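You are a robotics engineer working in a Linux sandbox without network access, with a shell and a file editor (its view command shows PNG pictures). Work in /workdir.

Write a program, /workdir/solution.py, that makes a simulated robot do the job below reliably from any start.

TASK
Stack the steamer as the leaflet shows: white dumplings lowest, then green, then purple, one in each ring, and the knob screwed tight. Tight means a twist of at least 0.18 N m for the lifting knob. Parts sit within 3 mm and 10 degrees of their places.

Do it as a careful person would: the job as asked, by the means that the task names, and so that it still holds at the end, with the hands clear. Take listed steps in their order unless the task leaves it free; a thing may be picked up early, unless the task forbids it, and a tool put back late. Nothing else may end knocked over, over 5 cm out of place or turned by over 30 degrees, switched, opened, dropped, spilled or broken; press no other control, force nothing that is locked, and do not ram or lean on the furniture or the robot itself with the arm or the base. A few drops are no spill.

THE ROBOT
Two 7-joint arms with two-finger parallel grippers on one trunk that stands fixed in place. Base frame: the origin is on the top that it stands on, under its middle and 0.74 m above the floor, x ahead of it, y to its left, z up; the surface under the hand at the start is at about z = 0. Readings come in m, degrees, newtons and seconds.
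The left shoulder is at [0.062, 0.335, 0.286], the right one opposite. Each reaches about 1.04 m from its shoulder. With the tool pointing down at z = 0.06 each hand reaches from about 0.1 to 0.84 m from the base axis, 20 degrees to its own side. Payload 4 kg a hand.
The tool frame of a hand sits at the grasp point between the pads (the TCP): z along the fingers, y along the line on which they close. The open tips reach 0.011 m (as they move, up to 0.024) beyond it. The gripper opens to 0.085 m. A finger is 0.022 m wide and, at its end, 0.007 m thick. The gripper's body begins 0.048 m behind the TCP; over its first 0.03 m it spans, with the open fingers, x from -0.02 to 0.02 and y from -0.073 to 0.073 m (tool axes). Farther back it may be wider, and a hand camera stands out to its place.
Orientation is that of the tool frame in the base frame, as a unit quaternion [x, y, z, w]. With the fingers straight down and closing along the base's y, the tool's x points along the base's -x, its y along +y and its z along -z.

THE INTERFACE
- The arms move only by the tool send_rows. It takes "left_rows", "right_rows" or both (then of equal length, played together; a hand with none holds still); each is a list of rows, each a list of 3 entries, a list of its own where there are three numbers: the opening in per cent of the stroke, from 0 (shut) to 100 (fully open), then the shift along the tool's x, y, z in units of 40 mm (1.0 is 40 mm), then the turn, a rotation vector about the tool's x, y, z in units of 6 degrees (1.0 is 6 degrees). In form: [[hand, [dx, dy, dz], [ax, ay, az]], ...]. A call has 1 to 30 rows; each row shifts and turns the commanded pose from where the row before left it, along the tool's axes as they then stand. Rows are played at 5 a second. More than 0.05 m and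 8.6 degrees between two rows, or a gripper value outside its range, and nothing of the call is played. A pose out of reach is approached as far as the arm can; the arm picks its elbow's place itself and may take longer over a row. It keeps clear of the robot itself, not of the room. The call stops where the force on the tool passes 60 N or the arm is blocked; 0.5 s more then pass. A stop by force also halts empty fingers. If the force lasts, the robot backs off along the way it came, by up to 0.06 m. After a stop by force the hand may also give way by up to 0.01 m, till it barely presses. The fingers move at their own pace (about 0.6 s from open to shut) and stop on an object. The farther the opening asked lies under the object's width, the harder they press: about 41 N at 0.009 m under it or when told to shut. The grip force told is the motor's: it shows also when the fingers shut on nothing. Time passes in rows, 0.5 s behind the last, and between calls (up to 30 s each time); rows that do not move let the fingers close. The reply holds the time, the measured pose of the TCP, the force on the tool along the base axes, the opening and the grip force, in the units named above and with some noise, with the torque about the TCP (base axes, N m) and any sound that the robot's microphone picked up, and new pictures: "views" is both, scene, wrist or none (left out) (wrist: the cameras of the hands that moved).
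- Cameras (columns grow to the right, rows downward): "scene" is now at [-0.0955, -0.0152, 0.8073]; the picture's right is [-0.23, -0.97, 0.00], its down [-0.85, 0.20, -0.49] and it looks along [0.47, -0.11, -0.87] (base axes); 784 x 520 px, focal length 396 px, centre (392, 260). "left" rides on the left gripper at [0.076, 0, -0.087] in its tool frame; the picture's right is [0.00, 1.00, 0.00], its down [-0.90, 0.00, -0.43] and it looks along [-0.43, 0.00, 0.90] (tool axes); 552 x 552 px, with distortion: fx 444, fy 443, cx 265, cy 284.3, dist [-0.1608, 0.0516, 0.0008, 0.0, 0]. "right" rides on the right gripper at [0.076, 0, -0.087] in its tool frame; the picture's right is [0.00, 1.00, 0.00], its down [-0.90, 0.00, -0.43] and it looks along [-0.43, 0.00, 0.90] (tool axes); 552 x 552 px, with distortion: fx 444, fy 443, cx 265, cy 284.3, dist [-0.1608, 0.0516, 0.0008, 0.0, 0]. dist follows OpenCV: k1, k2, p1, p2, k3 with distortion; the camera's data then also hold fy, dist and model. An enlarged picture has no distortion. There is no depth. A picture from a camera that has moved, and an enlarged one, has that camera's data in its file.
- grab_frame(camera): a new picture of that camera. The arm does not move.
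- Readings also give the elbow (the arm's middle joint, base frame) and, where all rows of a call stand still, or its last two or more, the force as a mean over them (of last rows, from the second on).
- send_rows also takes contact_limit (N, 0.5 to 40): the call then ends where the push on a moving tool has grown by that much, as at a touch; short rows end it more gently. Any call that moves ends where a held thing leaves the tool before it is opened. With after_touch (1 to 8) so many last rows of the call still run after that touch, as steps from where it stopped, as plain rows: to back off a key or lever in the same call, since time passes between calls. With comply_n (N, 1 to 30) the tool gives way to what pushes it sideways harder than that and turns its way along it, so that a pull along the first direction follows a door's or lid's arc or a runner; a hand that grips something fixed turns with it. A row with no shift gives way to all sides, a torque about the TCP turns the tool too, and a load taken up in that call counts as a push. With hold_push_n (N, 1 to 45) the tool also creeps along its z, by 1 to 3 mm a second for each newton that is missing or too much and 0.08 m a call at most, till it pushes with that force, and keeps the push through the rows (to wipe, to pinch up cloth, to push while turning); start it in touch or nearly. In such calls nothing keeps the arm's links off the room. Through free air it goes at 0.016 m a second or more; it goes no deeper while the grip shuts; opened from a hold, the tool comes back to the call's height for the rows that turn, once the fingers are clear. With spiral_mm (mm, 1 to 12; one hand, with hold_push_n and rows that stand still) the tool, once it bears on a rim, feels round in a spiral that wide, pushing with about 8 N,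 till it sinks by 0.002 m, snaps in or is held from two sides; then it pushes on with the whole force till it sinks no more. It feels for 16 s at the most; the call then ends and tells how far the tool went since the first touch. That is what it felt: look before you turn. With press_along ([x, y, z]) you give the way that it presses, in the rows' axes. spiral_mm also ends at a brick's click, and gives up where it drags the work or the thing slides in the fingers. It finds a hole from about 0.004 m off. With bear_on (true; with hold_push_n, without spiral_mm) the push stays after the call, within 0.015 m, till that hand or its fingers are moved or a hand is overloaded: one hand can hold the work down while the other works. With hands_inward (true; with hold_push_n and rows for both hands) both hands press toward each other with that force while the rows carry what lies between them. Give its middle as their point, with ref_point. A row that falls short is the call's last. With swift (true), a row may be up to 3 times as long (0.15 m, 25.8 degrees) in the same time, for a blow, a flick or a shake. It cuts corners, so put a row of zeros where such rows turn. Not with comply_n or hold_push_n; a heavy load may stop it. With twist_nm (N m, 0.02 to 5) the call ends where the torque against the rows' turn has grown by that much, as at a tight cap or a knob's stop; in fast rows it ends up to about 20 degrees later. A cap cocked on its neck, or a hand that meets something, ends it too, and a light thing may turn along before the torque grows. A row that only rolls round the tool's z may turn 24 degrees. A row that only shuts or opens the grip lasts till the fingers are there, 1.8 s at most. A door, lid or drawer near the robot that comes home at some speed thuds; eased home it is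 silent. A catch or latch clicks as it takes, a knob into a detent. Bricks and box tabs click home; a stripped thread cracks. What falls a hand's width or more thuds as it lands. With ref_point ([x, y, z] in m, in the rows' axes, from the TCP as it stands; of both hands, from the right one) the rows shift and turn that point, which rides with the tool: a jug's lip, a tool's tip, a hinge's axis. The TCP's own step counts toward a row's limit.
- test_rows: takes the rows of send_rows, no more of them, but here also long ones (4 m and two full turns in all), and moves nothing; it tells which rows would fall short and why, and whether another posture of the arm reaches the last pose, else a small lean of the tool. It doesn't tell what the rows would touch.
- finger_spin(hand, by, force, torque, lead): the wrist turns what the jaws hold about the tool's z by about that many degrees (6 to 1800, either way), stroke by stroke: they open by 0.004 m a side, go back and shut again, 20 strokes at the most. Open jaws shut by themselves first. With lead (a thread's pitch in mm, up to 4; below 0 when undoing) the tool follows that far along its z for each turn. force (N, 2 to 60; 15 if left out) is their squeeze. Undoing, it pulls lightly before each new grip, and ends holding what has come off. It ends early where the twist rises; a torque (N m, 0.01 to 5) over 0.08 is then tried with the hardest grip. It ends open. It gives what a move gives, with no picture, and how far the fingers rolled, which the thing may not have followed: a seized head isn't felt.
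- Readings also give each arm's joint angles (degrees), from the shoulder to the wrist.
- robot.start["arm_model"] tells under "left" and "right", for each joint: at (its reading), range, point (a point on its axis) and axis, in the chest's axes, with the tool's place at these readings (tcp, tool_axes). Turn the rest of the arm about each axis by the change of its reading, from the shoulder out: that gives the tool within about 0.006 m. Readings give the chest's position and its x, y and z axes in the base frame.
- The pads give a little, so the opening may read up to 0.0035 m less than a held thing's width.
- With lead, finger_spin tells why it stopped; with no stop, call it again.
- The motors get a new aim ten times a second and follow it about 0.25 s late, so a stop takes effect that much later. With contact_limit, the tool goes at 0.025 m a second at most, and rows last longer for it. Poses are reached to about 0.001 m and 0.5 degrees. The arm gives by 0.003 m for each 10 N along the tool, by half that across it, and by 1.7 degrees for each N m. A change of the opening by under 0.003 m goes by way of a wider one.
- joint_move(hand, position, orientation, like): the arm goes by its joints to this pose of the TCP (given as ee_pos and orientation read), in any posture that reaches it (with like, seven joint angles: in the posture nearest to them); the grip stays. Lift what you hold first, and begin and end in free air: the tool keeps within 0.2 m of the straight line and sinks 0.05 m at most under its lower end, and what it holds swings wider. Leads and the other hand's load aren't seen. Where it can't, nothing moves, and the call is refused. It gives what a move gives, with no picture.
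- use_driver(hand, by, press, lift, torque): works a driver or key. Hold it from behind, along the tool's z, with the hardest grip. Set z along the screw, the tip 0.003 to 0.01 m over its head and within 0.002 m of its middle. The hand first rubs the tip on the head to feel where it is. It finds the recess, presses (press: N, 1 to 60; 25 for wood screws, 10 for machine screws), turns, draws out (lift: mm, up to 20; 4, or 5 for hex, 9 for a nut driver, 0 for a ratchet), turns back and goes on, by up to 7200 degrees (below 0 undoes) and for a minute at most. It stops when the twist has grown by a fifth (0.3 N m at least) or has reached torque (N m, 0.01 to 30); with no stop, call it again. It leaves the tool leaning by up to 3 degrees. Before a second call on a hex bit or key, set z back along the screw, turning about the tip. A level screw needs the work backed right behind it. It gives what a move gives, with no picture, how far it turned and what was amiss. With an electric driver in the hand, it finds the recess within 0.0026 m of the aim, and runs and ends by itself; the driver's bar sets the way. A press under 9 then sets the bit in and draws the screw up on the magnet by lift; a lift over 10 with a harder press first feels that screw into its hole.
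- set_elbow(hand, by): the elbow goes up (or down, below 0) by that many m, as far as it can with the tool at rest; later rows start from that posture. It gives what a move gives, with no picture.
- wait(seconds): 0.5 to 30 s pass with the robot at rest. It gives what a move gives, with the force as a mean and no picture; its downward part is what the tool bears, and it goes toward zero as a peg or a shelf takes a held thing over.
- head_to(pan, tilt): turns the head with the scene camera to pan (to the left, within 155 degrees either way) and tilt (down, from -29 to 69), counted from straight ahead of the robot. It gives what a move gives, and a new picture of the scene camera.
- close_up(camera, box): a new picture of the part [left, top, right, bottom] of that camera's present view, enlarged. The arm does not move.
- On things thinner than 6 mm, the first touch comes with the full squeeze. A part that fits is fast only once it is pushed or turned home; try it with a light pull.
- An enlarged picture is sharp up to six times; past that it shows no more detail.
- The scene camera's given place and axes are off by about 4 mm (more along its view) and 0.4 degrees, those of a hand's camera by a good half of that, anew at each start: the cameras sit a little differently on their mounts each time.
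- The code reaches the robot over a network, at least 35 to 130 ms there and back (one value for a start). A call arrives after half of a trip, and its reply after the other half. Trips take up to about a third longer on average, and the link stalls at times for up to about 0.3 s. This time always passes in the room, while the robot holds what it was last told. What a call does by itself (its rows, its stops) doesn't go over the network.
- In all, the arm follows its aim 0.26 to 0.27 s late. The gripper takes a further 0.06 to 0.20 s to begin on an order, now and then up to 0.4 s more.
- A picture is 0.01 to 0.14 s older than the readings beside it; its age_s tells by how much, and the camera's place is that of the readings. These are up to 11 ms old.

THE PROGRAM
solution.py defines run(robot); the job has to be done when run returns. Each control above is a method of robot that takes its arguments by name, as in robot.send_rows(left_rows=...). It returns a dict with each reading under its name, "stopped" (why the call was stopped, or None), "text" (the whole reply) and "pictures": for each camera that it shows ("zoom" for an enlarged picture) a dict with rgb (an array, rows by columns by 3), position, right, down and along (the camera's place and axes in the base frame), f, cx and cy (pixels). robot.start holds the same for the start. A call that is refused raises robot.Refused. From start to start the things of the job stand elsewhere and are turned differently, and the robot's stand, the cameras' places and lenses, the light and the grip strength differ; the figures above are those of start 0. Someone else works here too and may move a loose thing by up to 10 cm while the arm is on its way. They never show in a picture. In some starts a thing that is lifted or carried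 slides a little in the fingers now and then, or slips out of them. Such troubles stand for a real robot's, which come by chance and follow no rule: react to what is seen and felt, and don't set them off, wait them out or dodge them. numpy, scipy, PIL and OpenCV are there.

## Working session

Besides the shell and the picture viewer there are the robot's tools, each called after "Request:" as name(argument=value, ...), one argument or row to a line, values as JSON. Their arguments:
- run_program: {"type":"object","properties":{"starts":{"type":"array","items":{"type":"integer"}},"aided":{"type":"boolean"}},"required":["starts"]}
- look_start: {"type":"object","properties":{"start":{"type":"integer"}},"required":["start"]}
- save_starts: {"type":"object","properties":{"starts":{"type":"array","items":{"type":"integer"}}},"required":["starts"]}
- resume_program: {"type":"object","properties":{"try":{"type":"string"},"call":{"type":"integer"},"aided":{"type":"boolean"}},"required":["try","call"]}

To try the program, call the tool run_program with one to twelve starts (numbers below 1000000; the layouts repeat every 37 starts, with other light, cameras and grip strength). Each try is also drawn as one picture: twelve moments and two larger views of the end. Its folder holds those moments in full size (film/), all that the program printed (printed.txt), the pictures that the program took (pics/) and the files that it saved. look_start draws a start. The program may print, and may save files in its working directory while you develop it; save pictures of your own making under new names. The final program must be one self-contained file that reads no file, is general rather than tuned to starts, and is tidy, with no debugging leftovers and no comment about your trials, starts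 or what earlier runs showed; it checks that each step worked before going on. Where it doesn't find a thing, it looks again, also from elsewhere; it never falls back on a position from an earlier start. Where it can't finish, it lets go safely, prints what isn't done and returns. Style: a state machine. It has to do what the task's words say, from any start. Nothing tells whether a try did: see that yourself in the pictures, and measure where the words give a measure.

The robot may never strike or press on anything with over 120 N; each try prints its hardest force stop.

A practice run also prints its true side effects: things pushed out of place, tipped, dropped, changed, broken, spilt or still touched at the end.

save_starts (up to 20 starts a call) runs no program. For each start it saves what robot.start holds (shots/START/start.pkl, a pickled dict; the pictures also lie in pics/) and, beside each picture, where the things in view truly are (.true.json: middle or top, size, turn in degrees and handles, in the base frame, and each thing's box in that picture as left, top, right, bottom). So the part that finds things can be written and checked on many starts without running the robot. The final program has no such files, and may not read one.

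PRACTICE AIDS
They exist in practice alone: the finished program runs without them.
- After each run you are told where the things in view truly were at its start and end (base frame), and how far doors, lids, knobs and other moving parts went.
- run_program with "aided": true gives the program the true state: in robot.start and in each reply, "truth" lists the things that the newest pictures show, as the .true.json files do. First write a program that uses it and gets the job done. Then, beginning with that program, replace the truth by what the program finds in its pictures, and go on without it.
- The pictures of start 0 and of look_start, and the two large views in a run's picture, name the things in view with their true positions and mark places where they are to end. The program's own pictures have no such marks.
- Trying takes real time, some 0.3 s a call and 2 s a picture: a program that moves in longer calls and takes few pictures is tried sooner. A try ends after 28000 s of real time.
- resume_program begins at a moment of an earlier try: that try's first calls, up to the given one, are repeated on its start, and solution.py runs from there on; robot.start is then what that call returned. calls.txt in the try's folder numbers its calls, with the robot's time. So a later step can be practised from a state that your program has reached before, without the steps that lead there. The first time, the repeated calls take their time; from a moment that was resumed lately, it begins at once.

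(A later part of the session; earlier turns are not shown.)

```bash
cd /workdir; cat src/6_body.py src/7_bench.py
```

```text
# ---------------------------------------------------------------- the robot

class Slipped(Exception):
    """The held part has left the fingers."""


class Hindered(Exception):
    """A move ended short of its goal."""


class Hand:
    """One arm with its gripper and camera, and the pose that it was last told to take."""

    def __init__(self, body, name):
        self.body = body
        self.name = name
        self.arm = Arm(body.robot.start, name)
        self.opening = STROKE
        self.rest = self.arm.rest_posture(0)
        self.parked = False
        self.calibrated = False
        self.aim_at(*self.frame)

    def reading(self, what):
        return np.array(self.body.readings[f"{self.name}_{what}"])

    @property
    def frame(self):
        return self.reading("ee_pos"), Rotation.from_quat(self.reading("orientation")).as_matrix()

    @property
    def pose(self):
        return pose_of(*self.frame)

    @property
    def joints(self):
        return np.radians(self.reading("joint angles"))

    def spheres(self):
        points = self.arm.forward(self.joints[None])[2][0]
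        return np.vstack([placed_spheres(hand_spheres(float(self.reading("opening"))), *self.frame),
                          self.arm.link_spheres(points)])

    def aim_at(self, position, axes):
        self.aim_position, self.aim_axes = np.array(position), axes

    def correct_aim(self):
        """Draw the remembered pose towards the measured one, which scatters round the true one."""
        position, axes = self.frame
        turn = Rotation.from_matrix(axes @ self.aim_axes.T).as_rotvec()
        if np.linalg.norm(position - self.aim_position) > 0.005 or np.linalg.norm(turn) > 0.025:
            self.aim_at(position, axes)
        else:
            self.aim_at(self.aim_position + 0.4 * (position - self.aim_position),
                        Rotation.from_rotvec(0.2 * turn).as_matrix() @ self.aim_axes)

    def sampled(self, legs, speed):
        """The poses, one for each row, that lead along the legs and ease in and out of each."""
        start, result = pose_of(self.aim_position, self.aim_axes), []
        for leg in legs:
            leg = np.array(leg, float).reshape(-1, 5)
            leg[:, 3] -= 360 * np.round((leg[0, 3] - start[3]) / 360)
            way = np.append(0, route_length(start, leg))
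            if way[-1] < 0.02 and len(legs) > 1:
                continue
            full_rows = way[-1] * 0.2 / speed
            shares = np.ones(int(np.ceil(full_rows + 1)) if full_rows > 0.5 else 1)
            shares[[0, -1]] = 0.5
            stops = np.cumsum(shares) / shares.sum() * way[-1]
            result.extend(np.column_stack([np.interp(stops, way, column) for column in np.vstack([start, leg]).T]))
            start = leg[-1]
        return result

    def rows_through(self, poses):
        position, axes, rows = self.aim_position, self.aim_axes, []
        for pose in poses:
            goal = tool_axes(pose)
            turn = Rotation.from_matrix(axes.T @ goal).as_rotvec(degrees=True)
            rows.append([100 * self.opening / STROKE, ((pose[:3] - position) @ axes / 0.04).tolist(),
                         (turn / 6).tolist()])
            position, axes = pose[:3], goal
        return rows

    def send(self, rows, **options):
        reply = self.body.call("send_rows", **{f"{self.name}_rows": rows}, **options)
        self.parked = False
        return reply["stopped"] or ("out of reach" if "out of reach" in reply["text"] else None)

    def move(self, *legs, speed=0.2, touch=None):
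        """Go along the legs.  With `touch` (N), stop at a contact and return whether there was one."""
        poses = self.sampled(legs, speed)
        options = {} if touch is None else {"contact_limit": touch}
        for first in range(0, len(poses), 30):
            part = poses[first:first + 30]
            stopped = self.send(self.rows_through(part), **options)
            if stopped:
                self.aim_at(*self.frame)
                if "left the tool" in stopped:
                    raise Slipped
                if touch is None or "as much as was asked" not in stopped:
                    raise Hindered(stopped)
                return True
            self.aim_at(part[-1][:3], tool_axes(part[-1]))
            self.correct_aim()
        return False

    def settle(self, pose, within=0.0006):
        """Go to a pose nearby, and again while the hand is off to the side."""
        for _ in range(4):
            self.move(pose, speed=0.08)
            if apart(self.pose, pose) < within:
                break

    def feel_down(self, pose, force, beyond=0.003):
        """Lower the hand to a little under a pose, slowly at the end.

        Returns how far over that pose it met something, or None.
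        """
        near = shifted(pose, 0.005 * UP)
        touched = self.aim_position[2] > near[2] + 0.001 and self.move(near, speed=0.025, touch=force)
        touched = touched or self.move(shifted(pose, -beyond * UP), speed=0.007, touch=force)
        return self.pose[2] - pose[2] if touched else None

    def in_reach(self, *legs):
        """Whether the robot itself expects to get through these legs."""
        poses = self.sampled(legs, 0.2)
        poses = poses[(len(poses) - 1) % (1 + len(poses) // 30)::1 + len(poses) // 30]
        return not poses or "fall short" not in self.body.call(
            "test_rows", **{f"{self.name}_rows": self.rows_through(poses)})["text"]

    def grip(self, opening):
        """Set the fingers, and return how far apart they end."""
        self.opening = opening
        self.send(self.still_rows(1))
        return float(self.reading("opening"))

    def still_rows(self, count, turn=0.0):
        return [[100 * self.opening / STROKE, [0, 0, 0], [0, 0, turn / count / 6]]] * count

    def roll(self, angle, step, **options):
        """Turn about the tool's z, by at most `step` a row.  Returns whether the twist ended it."""
        stopped = self.send(self.still_rows(max(int(np.ceil(abs(angle) / step)), 1), angle), **options)
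        self.aim_at(*self.frame)
        if stopped in (None, "out of reach"):
            return False
        if "torque grew" not in stopped:
            raise Hindered(stopped)
        return True

    def room_to_roll(self):
        """How far the joints let the tool turn clockwise and anticlockwise, after a move."""
        return np.abs(self.body.readings.get(f"{self.name} joints allow a turn about the tool's z of", (150, 150)))

    def swing_to(self, joints):
        tcp, tool = (part[0] for part in self.arm.forward(joints[None])[:2])
        reply = self.body.call("joint_move", hand=self.name, position=tcp.tolist(),
                               orientation=Rotation.from_matrix(tool).as_quat().tolist(),
                               like=np.degrees(joints).tolist())
        self.parked = False
        self.aim_at(tcp, tool)
        self.correct_aim()
        if reply["stopped"]:
            raise Hindered(reply["stopped"])


class Body:
    """The robot: its newest readings, its hands, and what is known of its cameras."""

    def __init__(self, robot):
        self.robot = robot
        self.readings = robot.start
        self.hands = [Hand(self, name) for name in HANDS]
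        self.mounts = {camera: np.zeros(6) for camera in ("scene", *HANDS)}
        self.tints = {camera: np.zeros(3) for camera in ("scene", *HANDS)}

    def call(self, control, **arguments):
        reply = getattr(self.robot, control)(**arguments)
        if "left_ee_pos" in reply:
            self.readings = reply
        return reply

    def other(self, hand):
        return self.hands[1 - self.hands.index(hand)]

    def spheres(self):
        return np.vstack([TRUNK, *(part for hand in self.hands for part in (hand.arm.pillar, hand.spheres()))])

    def view(self, camera, picture, blinds=(), robot=None):
        return View(picture, self.mounts[camera], self.tints[camera],
                    self.spheres() if robot is None else robot, blinds)

    def look(self, hand, blinds=()):
        """A new view from a hand.  Its camera's place is reckoned from the TCP, by which the hand is led."""
        picture = self.call("grab_frame", camera=hand.name)["pictures"][hand.name]
        position, axes = hand.frame
        return self.view(hand.name, {**picture, "position": position + axes @ CAMERA_PLACE}, blinds)

    def turn_head(self, pan, tilt, blinds=()):
        return self.view("scene", self.call("head_to", pan=pan, tilt=tilt)["pictures"]["scene"], blinds)

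    def enlarge(self, camera, view, points):
        """An enlarged view of the part of `view` that holds these points, or `view` if they are outside."""
        pixels = view.project(points)
        half = np.max(np.ptp(pixels, axis=0) / view.size) * view.size / 2
        half = np.clip(half, view.size / 12, view.size / 2 - 1)
        middle = (pixels.min(0) + pixels.max(0)) / 2
        if (middle < 0).any() or (middle > view.size).any():
            return view
        middle = np.clip(middle, half, view.size - half)
        box = [int(round(edge)) for edge in (*(middle - half), *(middle + half))]
        picture = self.call("close_up", camera=camera, box=box)["pictures"]["zoom"]
        return self.view(camera, {**picture, "position": view.picture["position"]}, view.blinds)


# ---------------------------------------------------------------- what is known of the table

SEEN = 0.45                 # the share of a part's outline that has to fit where it is expected
RING_SLACK = 0.0025         # how far a dumpling may be seen from the middle of its ring


def circle_round(centre, radius):
    return centre + radius * heading(np.arange(0.0, 360.0, 15.0))


def seat_height(kind, tier):
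    """The height of a part's base in the finished stack."""
    plate = COLLAR_TOP + tier * TIER
    return plate + (PLATE_SKIN if kind in DUMPLINGS else HUB_HEIGHT if kind is SLEEVE else 0.0)


class Bench:
    """The room, the stand, the parts that are stacked on it and those that still lie about."""

    def __init__(self, room):
        self.room = room
        self.stand = None
        self.stacked = []
        self.loose = []

    def of_kind(self, kind):
        return [thing for thing in self.loose if thing.kind is kind]

    def still_loose(self, kind):
        return kind.count - sum(thing.kind is kind for thing in self.stacked)

    def steps_left(self):
        return [(kind, tier) for number, (kind, tier) in enumerate(STEPS)
                if sum(later is kind for later, _ in STEPS[number:]) <= self.still_loose(kind)]

    @property
    def tiers(self):
        return PLATE.count - self.still_loose(PLATE)

    @property
    def top_plate(self):
        return next((thing for thing in reversed(self.stacked) if thing.kind is PLATE), None)

    def rings(self):
        plate = self.top_plate
        return plate.at + RING_CIRCLE * heading(plate.yaw + np.arange(0, 360, 90)) + PLATE_SKIN * UP

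    def top_dumplings(self):
        return [thing for thing in self.stacked
                if thing.kind in DUMPLINGS and thing.at[2] > self.top_plate.at[2]]

    def free_rings(self):
        return np.array([ring for ring in self.rings()
                         if all(apart(ring, thing.at) > 0.02 for thing in self.top_dumplings())])

    def floor(self, point):
        """The height of whatever a part at this place stands on."""
        if self.stand is not None and apart(point, self.stand.at) < PLATE.radius:
            return STAND.height if self.top_plate is None else self.top_plate.at[2] + PLATE_SKIN
        return self.room.floor(point)

    def top_plate_seen(self, fit):
        """Carry the stack along to where its top plate is seen."""
        plate = self.top_plate
        middle, turn = plate.at * [1, 1, 0], wrap(fit.yaw - plate.yaw, 90)
        for thing in (self.stand, *self.stacked):
            thing.at = fit.at * [1, 1, 0] + about_z(turn) @ (thing.at - middle)
            thing.yaw += turn

    def read_top_tier(self, view):
        """List what a view from above shows on the top plate; a dumpling off its ring counts as loose."""
        tier = self.tiers - 1
        kind, level, rings = DUMPLINGS[tier], self.top_plate.at[2], self.rings()
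        self.stacked = [thing for thing in self.stacked if thing.at[2] <= level]
        self.loose = [thing for thing in self.loose if apart(thing.at, self.stand.at) > PLATE.radius]
        between = rings.mean(0) + (rings - rings.mean(0)) @ about_z(45).T
        seen = []
        for base, fit, _ in sorted((fit_outline(view, kind, start, span=0.02) for start in (*rings, *between)),
                                   key=lambda entry: -entry[1]):
            if fit > SEEN and all(apart(base, other) > 1.5 * kind.radius for other in seen):
                seen.append(base)
                (self.stacked if apart(base, rings).min() < RING_SLACK else self.loose).append(Thing(kind, base))
        sleeve = Thing(SLEEVE, self.stand.at + seat_height(SLEEVE, tier) * UP)
        knob, fit, _ = fit_outline(view, KNOB, self.stand.at + KNOB_LOOSE * UP)
        if fit > SEEN and apart(knob, self.stand.at) < 0.004:
            self.stacked += [sleeve, Thing(KNOB, knob)]
        elif view.sample(view.likeness("black"), circle_round(sleeve.at + SLEEVE.height * UP, 0.0088)).mean() > 0.5:
            self.stacked.append(sleeve)

    def blinds(self, stack=True):
        """The leaflet, whose print looks like parts, and the stack, whose parts are not loose."""
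        blinds = [self.room.leaflet.face()]
        if stack and self.stand is not None:
            top = STAND.height if self.top_plate is None else self.top_plate.at[2] + PLATE_SKIN
            rim = circle_round(self.stand.at, STAND.radius + 0.002)
            blinds.append(np.vstack([rim, rim + top * UP]))
            rod = circle_round(self.stand.at, 0.008)
            blinds.append(np.vstack([rod, rod + ROD_TOP * UP]))
            for thing in self.stacked[-5:]:
                if thing.kind is not PLATE:
                    rim = circle_round(thing.at, thing.kind.radius + 0.002)
                    blinds.append(np.vstack([rim, rim + thing.kind.height * UP]))
        return blinds

    def obstacles(self, without=None, rod=True):
        balls, drums = [], []
        if self.stand is not None:
            top = STAND.height if self.top_plate is None else self.top_plate.at[2] - 0.002
            drums += [(*self.stand.at[:2], STAND.radius, 0, top), (*self.stand.at[:2], 0.012, 0, COLLAR_TOP - 0.004)]
            drums += [(*self.stand.at[:2], 0.0057, 0, ROD_TOP)] if rod else []
        for thing in self.loose + (self.top_dumplings() if self.top_plate else []):
            x, y, z = thing.at
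            if thing is without:
                continue
            if thing.kind in DUMPLINGS:
                balls.append((x, y, z + 0.0105, 0.02))
            elif thing.kind is PLATE:
                drums += [(x, y, PLATE.radius, 0, z + 0.006), (x, y, 0.011, 0, z + HUB_HEIGHT)]
            else:
                drums.append((x, y, thing.kind.radius, 0, z + thing.kind.height))
        return Obstacles(balls, drums)

    def take_in(self, view, centre, half_size, sure=True):
        """Bring the small loose parts up to date from a view.  Returns those that it shows.

        Only a `sure` view moves known parts and drops those whose places it shows empty.
        """
        shown = []
        for kind in SMALL:
            known = self.of_kind(kind)
            for thing in known if sure else []:
                if view.sample(view.clear, circle_round(thing.at + 0.015 * UP, kind.radius)).mean() > 0.4:
                    base, fit, _ = fit_outline(view, kind, thing.at, span=0.009)
                    if fit > SEEN and colour_shares(view, kind, base)[0] > 0.5:
                        thing.at = np.append(base[:2], self.floor(base))
                        shown.append(thing)
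            for _, base in find_small(view, self, kind, centre, half_size):
                if any(apart(base, plate.at) < PLATE.radius for plate in self.of_kind(PLATE)):
                    continue
                same = min((thing for thing in known if apart(thing.at, base) < 0.02),
                           key=lambda thing: apart(thing.at, base), default=None)
                if same is None:
                    same = Thing(kind, base)
                    self.loose.append(same)
                if same not in shown:
                    same.at = base if sure else same.at
                    shown.append(same)
            for thing in known if sure else []:
                rim = circle_round(thing.at + 0.015 * UP, kind.radius + 0.01)
                if thing not in shown and view.sample(view.clear, rim).mean() > 0.9:
                    if colour_shares(view, kind, thing.at)[0] < 0.3:
                        self.loose.remove(thing)
        return shown

    def free_spots(self, kind):
        """Places in the middle of the table with room round them, best first."""
        middle = np.array([0.3, self.stand.at[1] / 2, 0.0])
        spots = level_grid(middle, 0.25, 0.02).reshape(-1, 3)
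        probes = np.column_stack([spots + 0.002 * UP, np.full(len(spots), kind.radius)])[:, None]
        room = np.minimum.reduce([
            self.obstacles().gap(probes), Obstacles(boxes=self.room.rims()).gap(probes) + 0.025,
            Obstacles(balls=TRUNK, boxes=self.room.furniture()).gap(probes) - 0.04])
        order = np.argsort(apart(spots, middle) - 4 * np.minimum(room, 0.06))
        chosen = []
        for spot in spots[order[room[order] > 0.032]]:
            if len(chosen) < 6 and all(apart(spot, other) > 0.05 for other in chosen):
                chosen.append(spot + self.room.floor(spot) * UP)
        return np.array(chosen)
```

```bash
cd /workdir; sed -n 1,400p src/8_job.py
```

```text
# ---------------------------------------------------------------- the job

GOOD_COST = 4.5             # a route that costs less is taken without looking further
REST_COST = 2.5             # of going by way of the rest posture
ASIDE_COST = 11.0           # of first moving a part to a free spot
TIGHT_NM = 0.32             # the twist that the wrist has to read, well over the 0.18 N m asked
BEAR_DOWN_N = 20            # keeps the free stand from turning with the knob
SETTLING = 0.0009           # a dumpling ends this far beyond its aim, seen from the hand


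class State(Enum):
    LOOK_ROUND = auto()
    FIND_STAND = auto()
    CALIBRATE = auto()
    MEASURE_ROD = auto()
    TAKE_STOCK = auto()
    SEARCH = auto()
    CHOOSE = auto()
    APPROACH = auto()
    GRASP = auto()
    CARRY = auto()
    SET_IN_RING = auto()
    THREAD_ON = auto()
    SET_KNOB = auto()
    SCREW_TIGHT = auto()
    PUT_ASIDE = auto()
    INSPECT = auto()
    RECOVER = auto()
    GIVE_UP = auto()
    FINISH = auto()


class CannotFinish(Exception):
    """The job cannot go on; the argument says why."""


@dataclass
class Pick:
    """A plan to fetch one part: `aside` if it first has to be moved to a better place."""

    cost: float
    hand: Hand
    thing: Thing
    route: Route
    from_rest: bool
    aside: bool


class Job:
    """The state machine.  Each state is the method of its name and returns the next state."""

    def __init__(self, robot):
        self.body = Body(robot)
        self.bench = None
        self.survey = []        # the scene views taken with both arms at rest
        self.landmarks = {}     # for each disc: the scene picture and the pixel that show its middle
        self.measured = set()   # the discs that a calibrated hand has seen
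        self.tries = {}
        self.refused = []       # grips that did not work out
        self.pick = None
        self.hold = None
        self.goal = None        # the pose that stands the held part in its place
        self.hint = None        # where a missing part was last
        self.tight = False
        self.reason = ""

    def run(self, state=State.LOOK_ROUND):
        while state is not None:
            try:
                state = getattr(self, state.name.lower())()
            except (Slipped, Hindered, self.body.robot.Refused) as trouble:
                self.reason = str(trouble) or "a part slipped"
                state = State.RECOVER if state is not State.RECOVER else State.GIVE_UP
            except CannotFinish as trouble:
                self.reason, state = str(trouble), State.GIVE_UP

    def attempt(self, what, most):
        """Count a try at something within the present step, and give up after `most` of them."""
        key = what, len(self.bench.stacked) if self.bench else 0
        self.tries[key] = self.tries.get(key, 0) + 1
        if self.tries[key] > most:
            raise CannotFinish(f"could not {what}")
        return self.tries[key]

    @property
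    def step(self):
        return self.bench.steps_left()[0]

    @property
    def hand(self):
        return self.pick.hand

    # -- moving an empty hand

    def planner(self, hand, without=None, other_at_rest=True):
        other = self.body.other(hand)
        spheres = other.arm.spheres(other.rest, STROKE) if other_at_rest else other.spheres()
        return Planner(hand.arm, self.bench.room, self.bench.obstacles(without),
                       np.vstack([TRUNK, other.arm.pillar, spheres]))

    def park(self, hand):
        if hand.parked:
            return
        planner = self.planner(hand, other_at_rest=False)
        routes = planner.routes(hand.joints, hand.pose, hand.arm.pose_at(hand.rest)[None],
                                (TRAVEL_HEIGHT, 0.35), hand.opening)
        if routes:
            hand.move(*routes[0].legs)
        else:
            hand.move(at_height(hand.pose, max(hand.pose[2], 0.33)))
        if np.degrees(np.abs(hand.joints - hand.rest).max()) > 12:
            hand.swing_to(hand.rest)
        hand.parked = True

    def starts(self, hand):
        """Where a hand's next route may begin, as (from rest, joints, pose)."""
        ready = hand.arm.ready_posture()
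        return ([] if hand.parked else [(False, hand.joints, hand.pose)]) + [(True, ready, hand.arm.pose_at(ready))]

    def go_and_look(self, hands, goals, sight=np.zeros((0, 4)), extra=0.0):
        """Take the best of these hands to the best of the goals.  Returns that hand, or None."""
        options = []
        for hand in hands:
            for from_rest, joints, pose in self.starts(hand):
                routes = self.planner(hand).routes(
                    joints, pose, goals, (0.0, TRAVEL_HEIGHT, 0.33), STROKE,
                    lambda ends: [Leg(ends[:, None], STROKE, True, sight)], extra=extra)
                options += [(route.cost + REST_COST * (from_rest and not hand.parked), hand, from_rest, route) for route in routes]
                if routes and routes[0].cost < GOOD_COST:
                    break
        if not options:
            return None
        _, hand, from_rest, route = min(options, key=lambda option: option[0])
        self.set_out(hand, from_rest, STROKE)
        hand.move(*route.legs[:3])
        return hand

    def set_out(self, hand, from_rest, opening):
        self.park(self.body.other(hand))
        if from_rest:
            self.park(hand)
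            hand.swing_to(hand.arm.ready_posture())
        hand.opening = opening

    def ready_hands(self, place):
        """The hands with a calibrated camera, the handiest for that place first."""
        return sorted((hand for hand in self.body.hands if hand.calibrated),
                      key=lambda hand: apart(hand.arm.foot, place) + 0.15 * hand.parked)

    # -- getting to know the room

    def look_round(self):
        """Find the room's bounds, fold both arms away and photograph the table."""
        body = self.body
        views = [body.turn_head(pan, 62) for pan in (-22, 22)]
        ahead = level_grid(np.array([0.35, 0.0, 0.0]), 0.35, 0.005).reshape(-1, 3)
        body.tints["scene"] = wood_tint(views[0], ahead)
        self.bench = Bench(TableMap([body.view("scene", view.picture) for view in views]).room())
        furniture = Obstacles(boxes=self.bench.room.furniture())
        for hand in body.hands:
            postures = [hand.arm.rest_posture(outward) for outward in (30, 20, 10, 0, -10)]
            hand.rest = max(postures, key=lambda joints: min(
                furniture.gap(hand.arm.spheres(joints, STROKE)[None, :-13])[0], 0.05))
        for hand in sorted(body.hands, key=lambda hand: -abs(hand.pose[1])):
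            self.park(hand)
        table = level_grid(np.array([0.25, 0.0, 0.0]), 0.7, 0.005).reshape(-1, 3)
        for hand in body.hands:
            body.tints[hand.name] = wood_tint(body.look(hand), table[self.bench.room.on_table(table)])
        return State.FIND_STAND

    def scene_views(self, sway=0):
        """The whole table through the scene camera: each half, and that half enlarged."""
        room, views = self.bench.room, []
        for pan, edge in ((-22, room.right), (22, room.left)):
            view = self.body.turn_head(pan + sway, 62, self.bench.blinds())
            half = np.array([(x, y, 0.015) for x in (0.04, room.back - 0.08) for y in (-0.06 * np.sign(edge), edge)])
            views += [self.body.enlarge("scene", view, half), view]
        return views

    def find_stand(self):
        """Tell the plates from the stand's foot by their steam holes."""
        bench = self.bench
        again = self.attempt("find the stand and a plate", 3)
        bench.stand, bench.loose = None, []
        self.survey = self.scene_views(sway=(0, -15, 12)[again - 1])
        bare = []
        for middle in TableMap(self.survey).discs(bench.room):
            middle[2] = bench.room.floor(middle)
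            view = self.body.enlarge("scene", self.survey[-1], circle_round(middle, 0.09))
            plate = find_plate(view, middle, 0.02)
            if plate:
                thing = Thing(PLATE, plate.at, plate.yaw)
                bench.loose.append(thing)
            else:
                base, fit, _ = fit_outline(view, STAND, middle * [1, 1, 0], span=0.02)
                thing = Thing(STAND, base)
                bare.append((fit, thing))
            self.landmarks[thing] = view.picture, view.project(thing.at[None])
        if not bare or not bench.loose or (len(bare) > 1 and again < 3):
            return State.FIND_STAND
        bench.stand = max(bare, key=lambda entry: entry[0])[1]
        return State.CALIBRATE

    def calibrate(self):
        """Find how a hand's camera sits on its mount, from several views of one plate."""
        body, bench = self.body, self.bench
        again = self.attempt("calibrate a hand's camera", 3)
        plates = [bench.top_plate] if bench.top_plate else bench.of_kind(PLATE)
        hand, plate = min(product((hand for hand in body.hands if not hand.calibrated), plates),
                          key=lambda pair: abs(apart(pair[0].arm.foot, pair[1].at) - 0.42))
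        sightings, azimuths = [], []
        for tilt in (CAMERA_LEAN, 50, 0, 35, 12):
            same = np.array([sum(abs(wrap(azimuth - used)) < 50 for used in azimuths) for azimuth in AZIMUTHS])
            goals = looking_at(plate.at, AZIMUTHS, tilt, 0.24 + 0.03 * again)
            if not self.go_and_look([hand], goals, extra=np.where(same, np.inf, 0.0)):
                continue
            view = body.look(hand)
            fit = find_plate(view, plate.at, 0.11, free=True, least=40)
            if fit and all(apart(fit.at, earlier.at) < 0.015 for _, earlier in sightings):
                sightings.append((view, fit))
                azimuths.append(hand.pose[3])
                plate.at = np.append(fit.at[:2], plate.at[2])
            if len(sightings) == 3:
                break
        if len(sightings) < 2:
            return State.CALIBRATE if bench.top_plate else State.FIND_STAND
        mount, miss = calibrate_mount(sightings, plate.at[2])
        if miss > 3.5:
            return State.CALIBRATE
        body.mounts[hand.name], hand.calibrated = mount, True
        for thing, (view, _) in product(plates, reversed(sightings)):
            fit = find_plate(body.view(hand.name, view.picture), thing.at, 0.025)
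            if fit:
                thing.at, thing.yaw = fit.at, thing.yaw + wrap(fit.yaw - thing.yaw, 90)
                self.measured.add(thing)
        return State.CHOOSE if bench.top_plate else State.MEASURE_ROD

    def look_down_on_rod(self):
        """A view of the stand from straight over it, and the hand that took it."""
        stand = self.bench.stand
        goals = looking_at(stand.at + ROD_TOP * UP, AZIMUTHS, CAMERA_LEAN, 0.15)
        hand = self.go_and_look(self.ready_hands(stand.at), goals)
        if hand is None:
            raise CannotFinish("could not get a hand over the stand")
        return self.body.look(hand, self.bench.blinds(stack=False)), hand

    def measure_rod(self):
        """Find the bare rod's place by the stand's foot, and its yaw by its square section."""
        stand = self.bench.stand
        self.attempt("find the rod", 6)
        view, hand = self.look_down_on_rod()
        base, fit, _ = fit_outline(view, STAND, stand.at, span=0.03)
        if fit < 0.5:
            discs = [disc for disc in TableMap([view]).discs(self.bench.room)
                     if apart(disc, stand.at) < 0.13 and not find_plate(view, disc, 0.02)]
            if not discs:
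                return State.FIND_STAND
            stand.at = discs[0]
            return State.MEASURE_ROD
        stand.at = base
        if apart(view.position, base) > 0.02:
            return State.MEASURE_ROD
        hand.move(shifted(hand.pose, (base - view.position) * [1, 1, 0]), speed=0.08)
        top = circle_round(base + ROD_SHOULDER * UP, 0.015)
        middle, yaw, clearness = fit_rod(self.body.enlarge(hand.name, self.body.look(hand), top), base)
        if clearness < 0.35 or apart(middle, base) > 0.002:
            return State.MEASURE_ROD
        stand.at, stand.yaw = middle, yaw
        self.measured.add(stand)
        return State.TAKE_STOCK if self.landmarks else State.CHOOSE

    def take_stock(self):
        """Align the scene camera with what the hand has measured, and list the parts."""
        body, bench = self.body, self.bench
        sightings = [(*self.landmarks[thing], thing.at) for thing in self.measured if thing in self.landmarks]
        mount = align_mount(sightings)
        before = [View(self.landmarks[thing][0], mount).on_plane(self.landmarks[thing][1], thing.at)[0]
                  for thing in self.landmarks]
        if max(apart(place, thing.at) for place, thing in zip(before, self.landmarks) if thing in self.measured) < 0.004:
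            body.mounts["scene"] = mount
            for place, thing in zip(before, self.landmarks):
                thing.at = thing.at if thing in self.measured else place
        self.landmarks = {}
        bench.room = TableMap([body.view("scene", view.picture, robot=view.robot) for view in self.survey]).room()
        for view in self.survey[::2]:
            bench.take_in(body.view("scene", view.picture, bench.blinds(), view.robot),
                          np.array([0.35, 0.0, 0.0]), 0.85, sure=False)
        return State.CHOOSE

    def search(self):
        """Look for the parts of the next kind: with the head, then with a hand where the head cannot see."""
        body, bench = self.body, self.bench
        kind = self.step[0]
        again = self.attempt(f"find a {kind.name}", 4)
        cells = level_grid(np.array([0.35, 0.0, 0.015]), 0.85, 0.02).reshape(-1, 3)
        solid = Obstacles(np.vstack([TRUNK, *(hand.arm.pillar for hand in body.hands)]),
                          [(*bench.stand.at[:2], STAND.radius, 0, 1)], bench.room.furniture())
        cells = cells[bench.room.on_table(cells)]
        cells = cells[solid.gap(np.column_stack([cells, np.zeros(len(cells))])[:, None]) > 0.01]

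        def examine(camera, view, centre, half_size):
            if kind is PLATE:
                self.spot_plates(camera, view)
            bench.take_in(view, centre, half_size, sure=camera != "scene")
            around = np.stack([cells + 0.02 * heading(angle) for angle in (0, 90, 180, 270)])
            return cells[view.sample(view.clear, around).min(0) < 0.5]

        if again % 2:
            for view in self.scene_views()[::2]:
                cells = examine("scene", view, np.array([0.35, 0.0, 0.0]), 0.85)
        hint = bench.stand.at if self.hint is None else self.hint
        for _ in range(10):
            if len(bench.of_kind(kind)) >= (1 if again == 1 else bench.still_loose(kind)) or not len(cells):
                break
            crowd = (apart(cells[:, None], cells[None]) < 0.12).sum(1)
            spot = cells[np.argmax(np.minimum(crowd, 40) / 40 - 2 * apart(cells, hint))]
            azimuth, tilt = (np.ravel(part) for part in np.meshgrid(AZIMUTHS[::2], (CAMERA_LEAN, 0, 50)))
            hand = self.go_and_look(self.ready_hands(spot), looking_at(spot, azimuth, tilt, 0.38),
                                    sight_line(0.33), extra=np.abs(tilt - CAMERA_LEAN) / 25)
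            cells = cells[apart(cells, spot) > 0.04]
            if hand:
                cells = examine(hand.name, body.look(hand, bench.blinds()), spot, 0.3)
        return State.CHOOSE

    def spot_plates(self, camera, view):
        bench = self.bench
        for middle in TableMap([view]).discs(bench.room):
            if all(apart(middle, thing.at) > 0.1 for thing in (bench.stand, *bench.of_kind(PLATE))):
                middle[2] = bench.room.floor(middle)
                bench.loose.append(Thing(PLATE, middle))

    # -- fetching a part

    def choose(self):
        """Settle which part comes next, and which hand fetches it in what way."""
        bench = self.bench
        if not bench.steps_left():
            return State.FINISH if self.tight else State.SCREW_TIGHT
        if bench.top_plate and not all(hand.calibrated for hand in self.body.hands):
            return State.CALIBRATE
        kind = self.step[0]
        things = sorted(bench.of_kind(kind), key=lambda thing: apart(thing.at, bench.stand.at))
        if not things:
            return State.SEARCH
        self.attempt(f"put on the next {kind.name}", 12)
        picks = []
        for aside, thing, hand, start in ((aside, thing, hand, start) for aside in (False, True) for thing in things
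                                          for hand in self.ready_hands(thing.at) for start in self.starts(hand)):
            if any(pick.cost < GOOD_COST + ASIDE_COST * aside for pick in picks):
                break
            picks += self.plan_pick(hand, thing, start, aside)
        if not picks:
            self.attempt(f"find a clear way to a {kind.name}", 2)
            bench.loose = [thing for thing in bench.loose if thing not in things]
            return State.SEARCH
        self.pick = min(picks, key=lambda pick: pick.cost)
        return State.APPROACH

    def plan_pick(self, hand, thing, start, aside):
        """The best way (as a list of one, or of none) to grip a part so that it can also be delivered."""
        kind = thing.kind
        azimuths = thing.yaw + np.add.outer(np.arange(45, 360, 90), (-12, 0, 12)).ravel() if kind is PLATE else AZIMUTHS
        tilts = (0, -20, 20, -40, 45) if aside else kind.tilts
        grips = np.vstack([usual_hold(kind, tilt).poses(thing.at, azimuths) for tilt in tilts])
        extra = 0.02 * np.abs(grips[:, 4] - tilts[0])
        if kind is PLATE:
            extra += 0.05 * np.abs(wrap(grips[:, 3] - thing.yaw - 45, 90))
        extra += self.refusals(grips)
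        from_rest, joints, pose = start
        planner = self.planner(hand, without=thing)
        best = []
        for route in planner.routes(joints, pose, hover_over(grips), (0.0, TRAVEL_HEIGHT), kind.gap,
                                    lambda hovers: descent(kind, hovers), extra=extra, keep=8):
            if best and best[0].cost < route.cost + 2:
                break
            grip = route.legs[-1][-1]
            hold = usual_hold(kind, grip[4], grip[3] - thing.yaw)
            carry = self.plan_carry(planner, route.joints, grip, hold, aside)
            cost = (route.cost + REST_COST * (from_rest and not hand.parked) + ASIDE_COST * aside
                    + (carry.cost if carry else np.inf))
            if cost < (best[0].cost if best else np.inf):
                best = [Pick(cost, hand, thing, route, from_rest, aside)]
        return best

    def plan_carry(self, planner, joints, pose, hold, aside):
        """The best route for a held part to just over its place, or None."""
        bench, kind = self.bench, hold.kind
        lift = pose[2] - hold.place(pose)[2]
        extra, stop_short = 0.0, 0.03
        if aside:
            spots = bench.free_spots(kind)
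            if not len(spots):
                return None
            ends = np.vstack([hold.poses(spot, AZIMUTHS[::2]) for spot in spots])
            extra = np.repeat(0.4 * np.arange(len(spots)), len(AZIMUTHS[::2]))
            heights = (0.06, OVER_ROD)
        elif kind in DUMPLINGS:
            sways = np.array([-36, -18, 0, 18, 36])
            rings = bench.free_rings()
```

```bash
cd /workdir; sed -n 401,740p src/8_job.py; cat dev/hooks.py
```

```text
            ends = np.vstack([hold.poses(ring, bearing(ring - bench.stand.at) + sways) for ring in rings])
            extra = np.tile(0.01 * np.abs(sways), len(rings))
            heights = (rings[0, 2] + 0.055, OVER_ROD)
        else:
            quarters = np.arange(0, 360, 90)
            azimuths = {PLATE: bench.stand.yaw + hold.turn + quarters, KNOB: AZIMUTHS,
                        SLEEVE: bench.stand.yaw + np.add.outer(quarters, (30, 45, 60)).ravel()}[kind]
            seat = KNOB_LOOSE if kind is KNOB else seat_height(*self.step)
            ends = hold.poses(bench.stand.at + seat * UP, azimuths)
            heights, stop_short = (OVER_ROD,), OVER_ROD - seat

        def then(goals):
            places = shifted(goals, -stop_short * UP)
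            parts = bench.obstacles(rod=aside or kind in DUMPLINGS)
            return [Leg(straight(goals, places, 5), kind.width, True, parts=parts),
                    Leg(straight(places, withdrawal(places), 3), kind.gap, True, parts=parts)]

        routes = planner.routes(joints, pose, shifted(ends, stop_short * UP), lift + np.array(heights),
                                kind.width, then, hold.load(), extra + self.refusals(ends))
        return routes[0] if routes else None

    def refusals(self, poses):
        """The added cost of poses like those that did not work out."""
        return sum((10.0 * ((apart(poses, pose) < 0.03) & (np.abs(wrap(poses[:, 3] - pose[3])) < 20)
                            & (np.abs(poses[:, 4] - pose[4]) < 5)) for pose in self.refused), 0.0)

    def sight(self, thing):
        """Look at a part with the picking hand, and say whether it is there and what is round it."""
        bench = self.bench
        on_stack = apart(thing.at, bench.stand.at) < PLATE.radius
        view = self.body.look(self.hand, bench.blinds(stack=not on_stack))
        if on_stack:
            thing.at, fit, _ = fit_outline(view, thing.kind, thing.at, span=0.005)
            return fit > 0.25
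        shown = bench.take_in(view, thing.at, 0.16)
        if thing.kind is not PLATE:
            return thing in shown
        fit = find_plate(view, thing.at, 0.03) or find_plate(view, thing.at, 0.11)
        if fit and bench.room.floor(fit.at) != thing.at[2]:
            fit = find_plate(view, np.array([*fit.at[:2], bench.room.floor(fit.at)]), 0.01)
        if fit:
            thing.at, thing.yaw = fit.at, thing.yaw + wrap(fit.yaw - thing.yaw, 90)
        return fit is not None

    def still_there(self, thing):
        """Whether a part is seen about where it was thought to be.  One that is not seen is struck off."""
        at, yaw = thing.at, thing.yaw
        if self.sight(thing):
            return apart(thing.at, at) < 0.006 and abs(thing.yaw - yaw) < 6
        self.hint = at
        self.bench.loose = [other for other in self.bench.loose if other is not thing]
        return False

    def approach(self):
        """Bring the open hand over the part."""
        pick, hand = self.pick, self.hand
        self.set_out(hand, pick.from_rest, pick.thing.kind.gap)
        if not hand.in_reach(*pick.route.legs):
            self.refused.append(pick.route.legs[-1][-1])
            return State.CHOOSE
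        hand.move(*pick.route.legs[:3])
        return State.GRASP if self.still_there(pick.thing) else State.CHOOSE

    def grasp(self):
        """Look once more from close by, go down round the part and shut the fingers on it."""
        hand, thing = self.hand, self.pick.thing
        kind, (azimuth, tilt) = thing.kind, self.pick.route.legs[-1][-1, 3:]
        usual = usual_hold(kind, tilt)
        hand.move(shifted(usual.poses(thing.at, azimuth), 0.03 * UP), speed=0.12)
        if not self.still_there(thing):
            return State.CHOOSE
        grip = usual.poses(thing.at, azimuth)
        above = shifted(grip, 0.03 * UP)
        parts = self.bench.obstacles(without=thing)
        way = straight(above, grip, 3)
        if parts.gap(placed_spheres(hand_spheres(kind.gap), way[:, :3], tool_axes(way))[None])[0] < -0.001:
            return State.CHOOSE
        hand.settle(above)
        met = hand.move(grip, speed=0.025, touch=5) and hand.pose[2] - grip[2] > 0.002
        if met or abs(hand.grip(kind.squeeze) - kind.width) > 0.0035:
            hand.grip(kind.gap)
            hand.move(above, speed=0.08)
            self.refused += [grip] if met else []
            return State.CHOOSE
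        position, axes = hand.frame
        self.hold = Hold(kind, (thing.at - position) @ axes * [1, 0, 1], hand.pose[4], hand.pose[3] - thing.yaw)
        self.bench.loose.remove(thing)
        return State.CARRY

    def check_hold(self):
        if self.hand.reading("opening") < self.hold.kind.width - 0.0035:
            raise Slipped

    def carry(self):
        """Lift the part and take it to just over its place, or to a free spot if there is no way there."""
        hand, pick = self.hand, self.pick
        self.attempt("carry a part to its place", 15)
        route = self.plan_carry(self.planner(hand), hand.joints, hand.pose, self.hold, pick.aside)
        if route is None:
            place = self.hold.place(hand.pose)
            if place[2] < self.bench.floor(place) + 0.003:
                self.refused.append(hand.pose)
                self.goal = hand.pose
                return State.PUT_ASIDE
            if pick.aside:
                raise CannotFinish(f"found no clear way with the {self.hold.kind.name}")
            pick.aside = True
            return State.CARRY
        self.goal = route.legs[3][-1]
        if not hand.in_reach(*route.legs):
            self.refused.append(self.goal)
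            return State.CARRY
        hand.move(route.legs[0], speed=0.12)
        self.check_hold()
        hand.move(*route.legs[1:3])
        self.check_hold()
        if pick.aside:
            return State.PUT_ASIDE
        return {PLATE: State.THREAD_ON, SLEEVE: State.THREAD_ON, KNOB: State.SET_KNOB}.get(
            self.hold.kind, State.SET_IN_RING)

    # -- putting a part in its place

    def let_go(self):
        hand, kind = self.hand, self.hold.kind
        self.hold = None
        hand.grip(kind.gap)
        hand.move(withdrawal(hand.pose), speed=0.12)

    def put_aside(self):
        """Stand the part on the table, to be gripped anew."""
        hand, hold = self.hand, self.hold
        hand.feel_down(self.goal, 3, beyond=0.006)
        place = hold.place(hand.pose)
        self.bench.loose.append(Thing(hold.kind, np.array([*place[:2], self.bench.floor(place)]),
                                      hand.pose[3] - hold.turn))
        self.let_go()
        return State.CHOOSE if self.pick.aside else State.INSPECT

    def set_in_ring(self):
        """Find the ring once more and stand the dumpling in it."""
        hand, hold, bench = self.hand, self.hold, self.bench
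        view, before = self.body.look(hand), bench.top_plate.at
        fit = find_plate(view, before, 0.015, least=14) or find_plate(view, before, 0.11, least=18)
        if fit:
            bench.top_plate_seen(fit)
        if apart(bench.top_plate.at, before) > 0.006:
            return State.CARRY
        ring = min(bench.free_rings(), key=lambda ring: apart(ring, hold.place(self.goal)))
        goal = hold.poses(ring + SETTLING * heading(self.goal[3]), self.goal[3])
        hand.settle(shifted(goal, 0.02 * UP))
        hand.feel_down(goal, 2.5, beyond=0.002)
        self.let_go()
        return State.INSPECT

    def see_held_plate(self):
        """Correct the hold by the held plate's steam holes."""
        hand, hold = self.hand, self.hold
        view, pose = self.body.look(hand), hand.pose
        leans = [tuple(np.radians(lean) * heading(pose[3] + 90)[:2]) for lean in (0, -6, 6, -12, 12)]
        fit = find_plate(view, hold.place(pose), 0.012, free=True, leans=leans, least=16)
        if fit:
            position, axes = hand.frame
            ahead = np.degrees(np.arcsin(fit.axes[:, 2] @ heading(pose[3])))
            self.hold = Hold(PLATE, (fit.at - position) @ axes, pose[4] + ahead,
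                             hold.turn + wrap(pose[3] - fit.yaw - hold.turn, 90))
        return fit is not None

    def thread_on(self):
        """Lower a plate or a sleeve down the rod by feel."""
        hand, stand, kind = self.hand, self.bench.stand, self.hold.kind
        azimuth, seat = self.goal[3], seat_height(*self.step)
        if kind is PLATE:
            self.see_held_plate()
            azimuth += wrap(stand.yaw + self.hold.turn - azimuth, 90)
        offsets = [np.zeros(3), *(0.0025 * heading(azimuth + np.array([0, 180, 90, 270])))]
        for offset in offsets:
            goal = self.hold.poses(stand.at + offset + seat * UP, azimuth)
            hand.settle(shifted(goal, (ROD_TOP + 0.012 - seat) * UP))
            over = hand.feel_down(shifted(goal, (ROD_TOP - 0.004 - seat) * UP), 4, beyond=0.002)
            if over is None:
                break
            hand.move(shifted(hand.pose, 0.008 * UP), speed=0.05)
        else:
            return self.try_again()
        for twist in (0, 0, 4, -4, 8, -8):
            goal = self.hold.poses(stand.at + seat * UP, azimuth + twist)
            hand.move(at_height(goal, hand.pose[2] + 0.001), speed=0.03)
            over = hand.feel_down(goal, 7, beyond=0.005)
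            if over is None:
                break
            if over < (0.003 if twist == 0 else 0.012):
                self.let_go()
                return State.INSPECT
        return self.try_again()

    def try_again(self):
        """Lift the part off the rod and set it down, so that both can be measured anew."""
        hand = self.hand
        hand.move(shifted(hand.pose, (OVER_ROD - self.hold.place(hand.pose)[2]) * UP), speed=0.05)
        self.pick.aside = True
        return State.CARRY

    def set_knob(self):
        """Lower the knob over the rod's end, feeling round for it if need be."""
        hand = self.hand
        goal = self.hold.poses(self.bench.stand.at + KNOB_LOOSE * UP, self.goal[3])
        hand.settle(shifted(goal, 0.018 * UP), within=0.0004)
        over = hand.feel_down(goal, 3, beyond=0.004)
        if over is not None and over > 0.002:
            hand.roll(0, 1, hold_push_n=5, spiral_mm=4)
        if over is None or abs(hand.pose[2] - goal[2]) > 0.0035:
            return self.try_again()
        self.let_go()
        return State.INSPECT

    def screw_tight(self):
        """Run the knob down its thread stroke by stroke, tighten it, and see that it sits on the sleeve."""
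        stand, seat = self.bench.stand, seat_height(KNOB, 3)
        self.attempt("screw the knob tight", 4)
        grips = usual_hold(KNOB, 0).poses(stand.at + seat * UP, AZIMUTHS)
        hand = self.go_and_look(self.ready_hands(stand.at), shifted(grips, 0.04 * UP))
        if hand is None:
            raise CannotFinish("could not get a hand over the knob")
        if self.knob_height(hand) is None:
            return State.INSPECT
        hand.opening, tight = KNOB.gap, False
        for _ in range(16):
            ahead, back = hand.room_to_roll()
            hand.roll(-np.clip(330 - ahead, 0, max(back - 30, 0)), 24)
            hand.settle(np.array([*grips[0, :3], hand.pose[3], 0.0]))
            try:
                if abs(hand.grip(KNOB.squeeze) - KNOB.width) > 0.0035:
                    break
                stroke = np.clip(hand.room_to_roll()[0] - 90, 30, 240)
                tight = hand.roll(stroke, 12, hold_push_n=BEAR_DOWN_N, twist_nm=0.15) and self.tighten(hand)
            finally:
                hand.grip(KNOB.gap)
                hand.aim_at(*hand.frame)
            if tight:
                break
        hand.settle(np.array([*grips[0, :3], hand.pose[3], 0.0]))
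        height = self.knob_height(hand)
        self.tight = tight and height is not None and height < (seat + KNOB_LOOSE) / 2
        hand.move(withdrawal(hand.pose), speed=0.12)
        return State.INSPECT

    def knob_height(self, hand):
        """The height at which a hand over the rod sees the knob's base, or None if it is not there."""
        middle = self.bench.stand.at + (seat_height(KNOB, 3) + KNOB_LOOSE) / 2 * UP
        base, fit, _ = fit_outline(self.body.look(hand), KNOB, middle, ways=np.array([hand.frame[1][:, 1], UP]))
        return base[2] if fit > SEEN and apart(base, middle) < 0.003 and abs(base[2] - middle[2]) < 0.007 else None

    def tighten(self, hand):
        """Turn on in small steps.  Returns whether the wrist read the full twist twice running."""
        height, twists = hand.pose[2], [0.0]
        while len(twists) < 14 and hand.pose[2] > height - 0.004:
            hand.roll(4, 2, hold_push_n=BEAR_DOWN_N, bear_on=True)
            twists.append(hand.reading("moment")[2])
            if min(twists[-2:]) >= TIGHT_NM:
                return True
            if len(twists) > 4 and max(twists[-3:]) < 0.07:
                break
        return False

    # -- checking

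    def inspect(self):
        """Look down on the stack and list what is truly on its top tier."""
        bench = self.bench
        self.attempt("make out the stack", 12)
        view, hand = self.look_down_on_rod()
        if bench.steps_left() and self.step[0] is PLATE:
            seat = bench.stand.at + seat_height(*self.step) * UP
            fit = find_plate(view, seat, 0.015, free=True, least=50)
            if fit and abs(fit.at[2] - seat[2]) < 0.003 and fit.lean < 4:
                bench.stacked.append(Thing(PLATE, seat, fit.yaw))
        if bench.top_plate is None:
            return State.MEASURE_ROD
        before = bench.top_plate.at
        fit = find_plate(view, before, 0.015, least=12) or find_plate(view, before, 0.11, least=14)
        if fit is None:
            return State.INSPECT
        bench.top_plate_seen(fit)
        if apart(fit.at, view.position) > 0.02:
            return State.INSPECT
        bench.read_top_tier(view)
        return State.CHOOSE

    def recover(self):
        """After a slip or a stop: go on with what is still held, or else look at the stack."""
        self.attempt(f"go on after this: {self.reason}", 6)
        if self.bench is None or self.bench.stand not in self.measured:
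            return State.FIND_STAND if self.bench else State.LOOK_ROUND
        if self.hold is not None:
            if abs(self.hand.reading("opening") - self.hold.kind.width) < 0.0035:
                return State.CARRY
            self.hint = self.hold.place(self.hand.pose)
            self.let_go()
        elif self.pick is not None:
            self.refused.append(self.pick.route.legs[-1][-1])
        return State.INSPECT

    def give_up(self):
        """Set down what is held, and end."""
        print(f"Stopped: {self.reason}.")
        if self.hold is not None:
            hand, hold, self.hold = self.hand, self.hold, None
            with suppress(Slipped, Hindered, self.body.robot.Refused):
                route = self.plan_carry(self.planner(hand), hand.joints, hand.pose, hold, aside=True)
                if route:
                    hand.move(*route.legs[:3])
                hand.feel_down(shifted(hand.pose, -hold.place(hand.pose)[2] * UP), 3)
            with suppress(Slipped, Hindered, self.body.robot.Refused):
                hand.grip(hold.kind.gap)
                hand.move(withdrawal(hand.pose), speed=0.12)
        return State.FINISH

    def finish(self):
        """Take the hands away and say how far the job got."""
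        left = self.bench.steps_left() if self.bench else STEPS
        for hand in self.body.hands if self.bench else ():
            with suppress(Slipped, Hindered, self.body.robot.Refused):
                self.park(hand)
        if left:
            print("Not done: " + ", ".join(kind.name for kind, _ in left) + ".")
        elif not self.tight:
            print("Not done: tightening the knob.")
        else:
            print("The steamer is stacked and its knob is tight.")


def run(robot):
    Job(robot).run()


# ======== development only
import time as _time, traceback as _tb, pickle as _pk, io as _io, base64 as _b64, zlib as _zl
np.set_printoptions(precision=4,suppress=True,linewidth=200)
_N=[0]; _JOB=[None]; _PICS=[]
def _truth(body,at,n=1):
    T=getattr(body,'truth',None) or []
    T=sorted(T,key=lambda t:np.hypot(t['centre'][0]-at[0],t['centre'][1]-at[1])+abs(t['centre'][2]-at[2])*0.3)
    return [(t['name'][:8],t['centre'],t['yaw'],t['tilt']) for t in T[:n]]
_call=Body.call
def _dcall(self,control,**a):
    _N[0]+=1
    try: r=_call(self,control,**a)
    except Exception as e:
        print('   !',_N[0],control,'raised',repr(e)[:200]); raise
    if r.get('truth'): self.truth=r['truth']
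    if r.get('pictures'): _PICS.append((_N[0],next(iter(r['pictures'])),r.get('truth'),self.spheres()))
    h=a.get('hand') or ('left' if 'left_rows' in a else 'right')
    if control=='test_rows' and 'fall short' in r['text']: print('   T',_N[0],r['text'][:260].replace('\n',' '))
    elif control in('finger_spin',) or r.get('stopped') or 'out of reach' in r['text'] or r.get('sound') or r.get('sounds') or (control=='send_rows' and ('contact_limit' in a or 'twist_nm' in a or 'hold_push_n' in a)):
        print('   c',_N[0],control,h,r.get(h+'_ee_pos'),'F',r.get(h+'_ft_force'),'M',r.get(h+'_moment'),'op',r.get(h+'_opening'),r.get(h+'_finger_force'),(r.get('stopped') or '').replace('the force on the tool changed by as much as was asked','TOUCH')[:70].split(';')[0],{k:v for k,v in r.items() if not k.startswith(('left','right','chest','head','clock','text','pictures','stopped','truth'))}, 'OUT' if 'out of reach' in r['text'] else '')
    return r
Body.call=_dcall
def _wrap_state(name):
    f=getattr(Job,name)
    def g(self):
        _JOB[0]=self
        t=_time.process_time(); n=_N[0]
        try:
            _pk.dump(_dump(self),open(f'state_{n:04d}.pkl','wb')) if name in('choose','screw_tight','set_knob','recover','carry','inspect','search') else None
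        except Exception as e: print('dump failed',repr(e))
        print(f"[{self.body.readings.get('clock',0):6.1f}] #{n} {name}",self.reason if name=='recover' else '')
        r=f(self)
        dt=_time.process_time()-t
        if name=='choose' and r is State.APPROACH:
            p=self.pick; print('    pick',p.hand.name,p.thing.kind.name,p.thing.at,'grip',p.route.legs[-1][-1,3:],'cost %.1f'%p.cost,'rest' if p.from_rest else '','ASIDE' if p.aside else '','cpu %.1f'%dt)
        elif dt>2: print('    cpu %.1f'%dt)
        if name in('find_stand','take_stock','search') and self.bench.stand is not None:
            print('    stand',self.bench.stand.at,round(self.bench.stand.yaw,1),{k.name[:6]:len(self.bench.of_kind(k)) for k in (PLATE,*SMALL)})
        if name=='take_stock':
            r_=self.bench.room; print('    mount',self.body.mounts['scene'],'room',round(r_.back,3),round(r_.left,3),round(r_.right,3),r_.leaflet.centre,len(r_.trays))
        if name=='calibrate': print('    mounts',self.body.mounts['left'],self.body.mounts['right'])
        if name=='measure_rod': print('    stand',self.bench.stand.at,round(self.bench.stand.yaw,1),_truth(self.body,self.bench.stand.at+0.09*UP))
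        if name=='inspect' and self.bench.top_plate:
            b=self.bench; print('    stacked',len(b.stacked),'stand',b.stand.at,round(b.stand.yaw,1),'offs',[round(1000*float(apart(b.rings(),t.at).min()),1) for t in b.top_dumplings()],'loose on it',[(t.kind.name,round(1000*float(apart(b.rings(),t.at).min()),1)) for t in b.loose if apart(t.at,b.stand.at)<0.072])
        return r
    setattr(Job,name,g)
for _s in State: _wrap_state(_s.name.lower())
_sight=Job.sight
def _dsight(self,thing):
    a=thing.at; r=_sight(self,thing); print('    sight',_N[0],r,thing.at,'d',(thing.at-a)[:2]*1000,*_truth(self.body,thing.at+0.015*UP)); return r
Job.sight=_dsight
_shp=Job.see_held_plate
def _dshp(self):
    a=self.hold; r=_shp(self); b=self.hold; print('    held',_N[0],r,(b.base-a.base)*1000,'tilt %.1f turn %.1f'%(b.tilt-a.tilt,b.turn-a.turn)); return r
Job.see_held_plate=_dshp
_fd=Hand.feel_down
def _dfd(self,pose,force,beyond=0.003):
    r=_fd(self,pose,force,beyond); print('    felt',None if r is None else round(r*1000,1),'off',(self.pose-pose)[:2]*1000); return r
Hand.feel_down=_dfd
_kh=Job.knob_height
def _dkh(self,hand):
    r=_kh(self,hand); print('    knob height',_N[0],r); return r
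Job.knob_height=_dkh
_KINDS={k.name:k for k in (STAND,PLATE,*SMALL)}
def _plain(v):
    if isinstance(v,Kind): return ('K',v.name)
    if isinstance(v,(Thing,Box,Room,Hold,Route)): return ('O',type(v).__name__,{k:_plain(x) for k,x in vars(v).items()})
    if isinstance(v,list): return [_plain(x) for x in v]
    return v
def _obj(v):
    if isinstance(v,tuple) and len(v)>1 and isinstance(v[0],str) and v[0]=='K': return _KINDS[v[1]]
    if isinstance(v,tuple) and len(v)>1 and isinstance(v[0],str) and v[0]=='O': return globals()[v[1]](**{k:_obj(x) for k,x in v[2].items()})
    if isinstance(v,list): return [_obj(x) for x in v]
    return v
def _dump(j):
    b=j.bench; p=j.pick
    return dict(bench={k:_plain(v) for k,v in vars(b).items()},mounts=j.body.mounts,tints=j.body.tints,hold=_plain(j.hold),goal=j.goal,hint=j.hint,tight=j.tight,refused=j.refused,
        pick=p and (p.cost,p.hand.name,_plain(p.thing),_plain(p.route),p.from_rest,p.aside),
        hands=[{k:v for k,v in vars(h).items() if k not in('body','arm')} for h in j.body.hands],
        start={k:v for k,v in j.body.robot.start.items() if k in('arm_model','chest position','chest axes')},
        readings={k:v for k,v in j.body.readings.items() if k!='pictures'})
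def _restore(j,d):
    j.bench=Bench(None); vars(j.bench).update({k:_obj(v) for k,v in d['bench'].items()})
    j.body.mounts,j.body.tints,j.hold,j.goal,j.hint,j.refused=d['mounts'],d['tints'],_obj(d['hold']),d['goal'],d['hint'],d['refused']
    for h,v in zip(j.body.hands,d['hands']): vars(h).update(v)
    p=d['pick']
    if p: j.pick=Pick(p[0],j.body.hands[HANDS.index(p[1])],_obj(p[2]),_obj(p[3]),p[4],p[5])
    j.measured={j.bench.stand}; j.tight=d.get('tight',False)
_RESUME=None
def run(robot):
    try:
        if _RESUME:
            d=_pk.loads(_zl.decompress(_b64.b64decode(_RESUME[1])))
            for k,v in d['start'].items(): robot.start.setdefault(k,v)
            for k,v in d['readings'].items(): robot.start.setdefault(k,v)
            _N[0]=_RESUME[2]
            j=_JOB[0]=Job(robot); _restore(j,d); j.run(State[_RESUME[0].upper()])
        else: Job(robot).run()
    except Exception: print(_tb.format_exc())
    _pk.dump(_PICS,open('pics.pkl','wb'))
    j=_JOB[0]; print(' '*1500); print('END stacked',len(j.bench.stacked),'clock',j.body.readings.get('clock'),j.reason)
```

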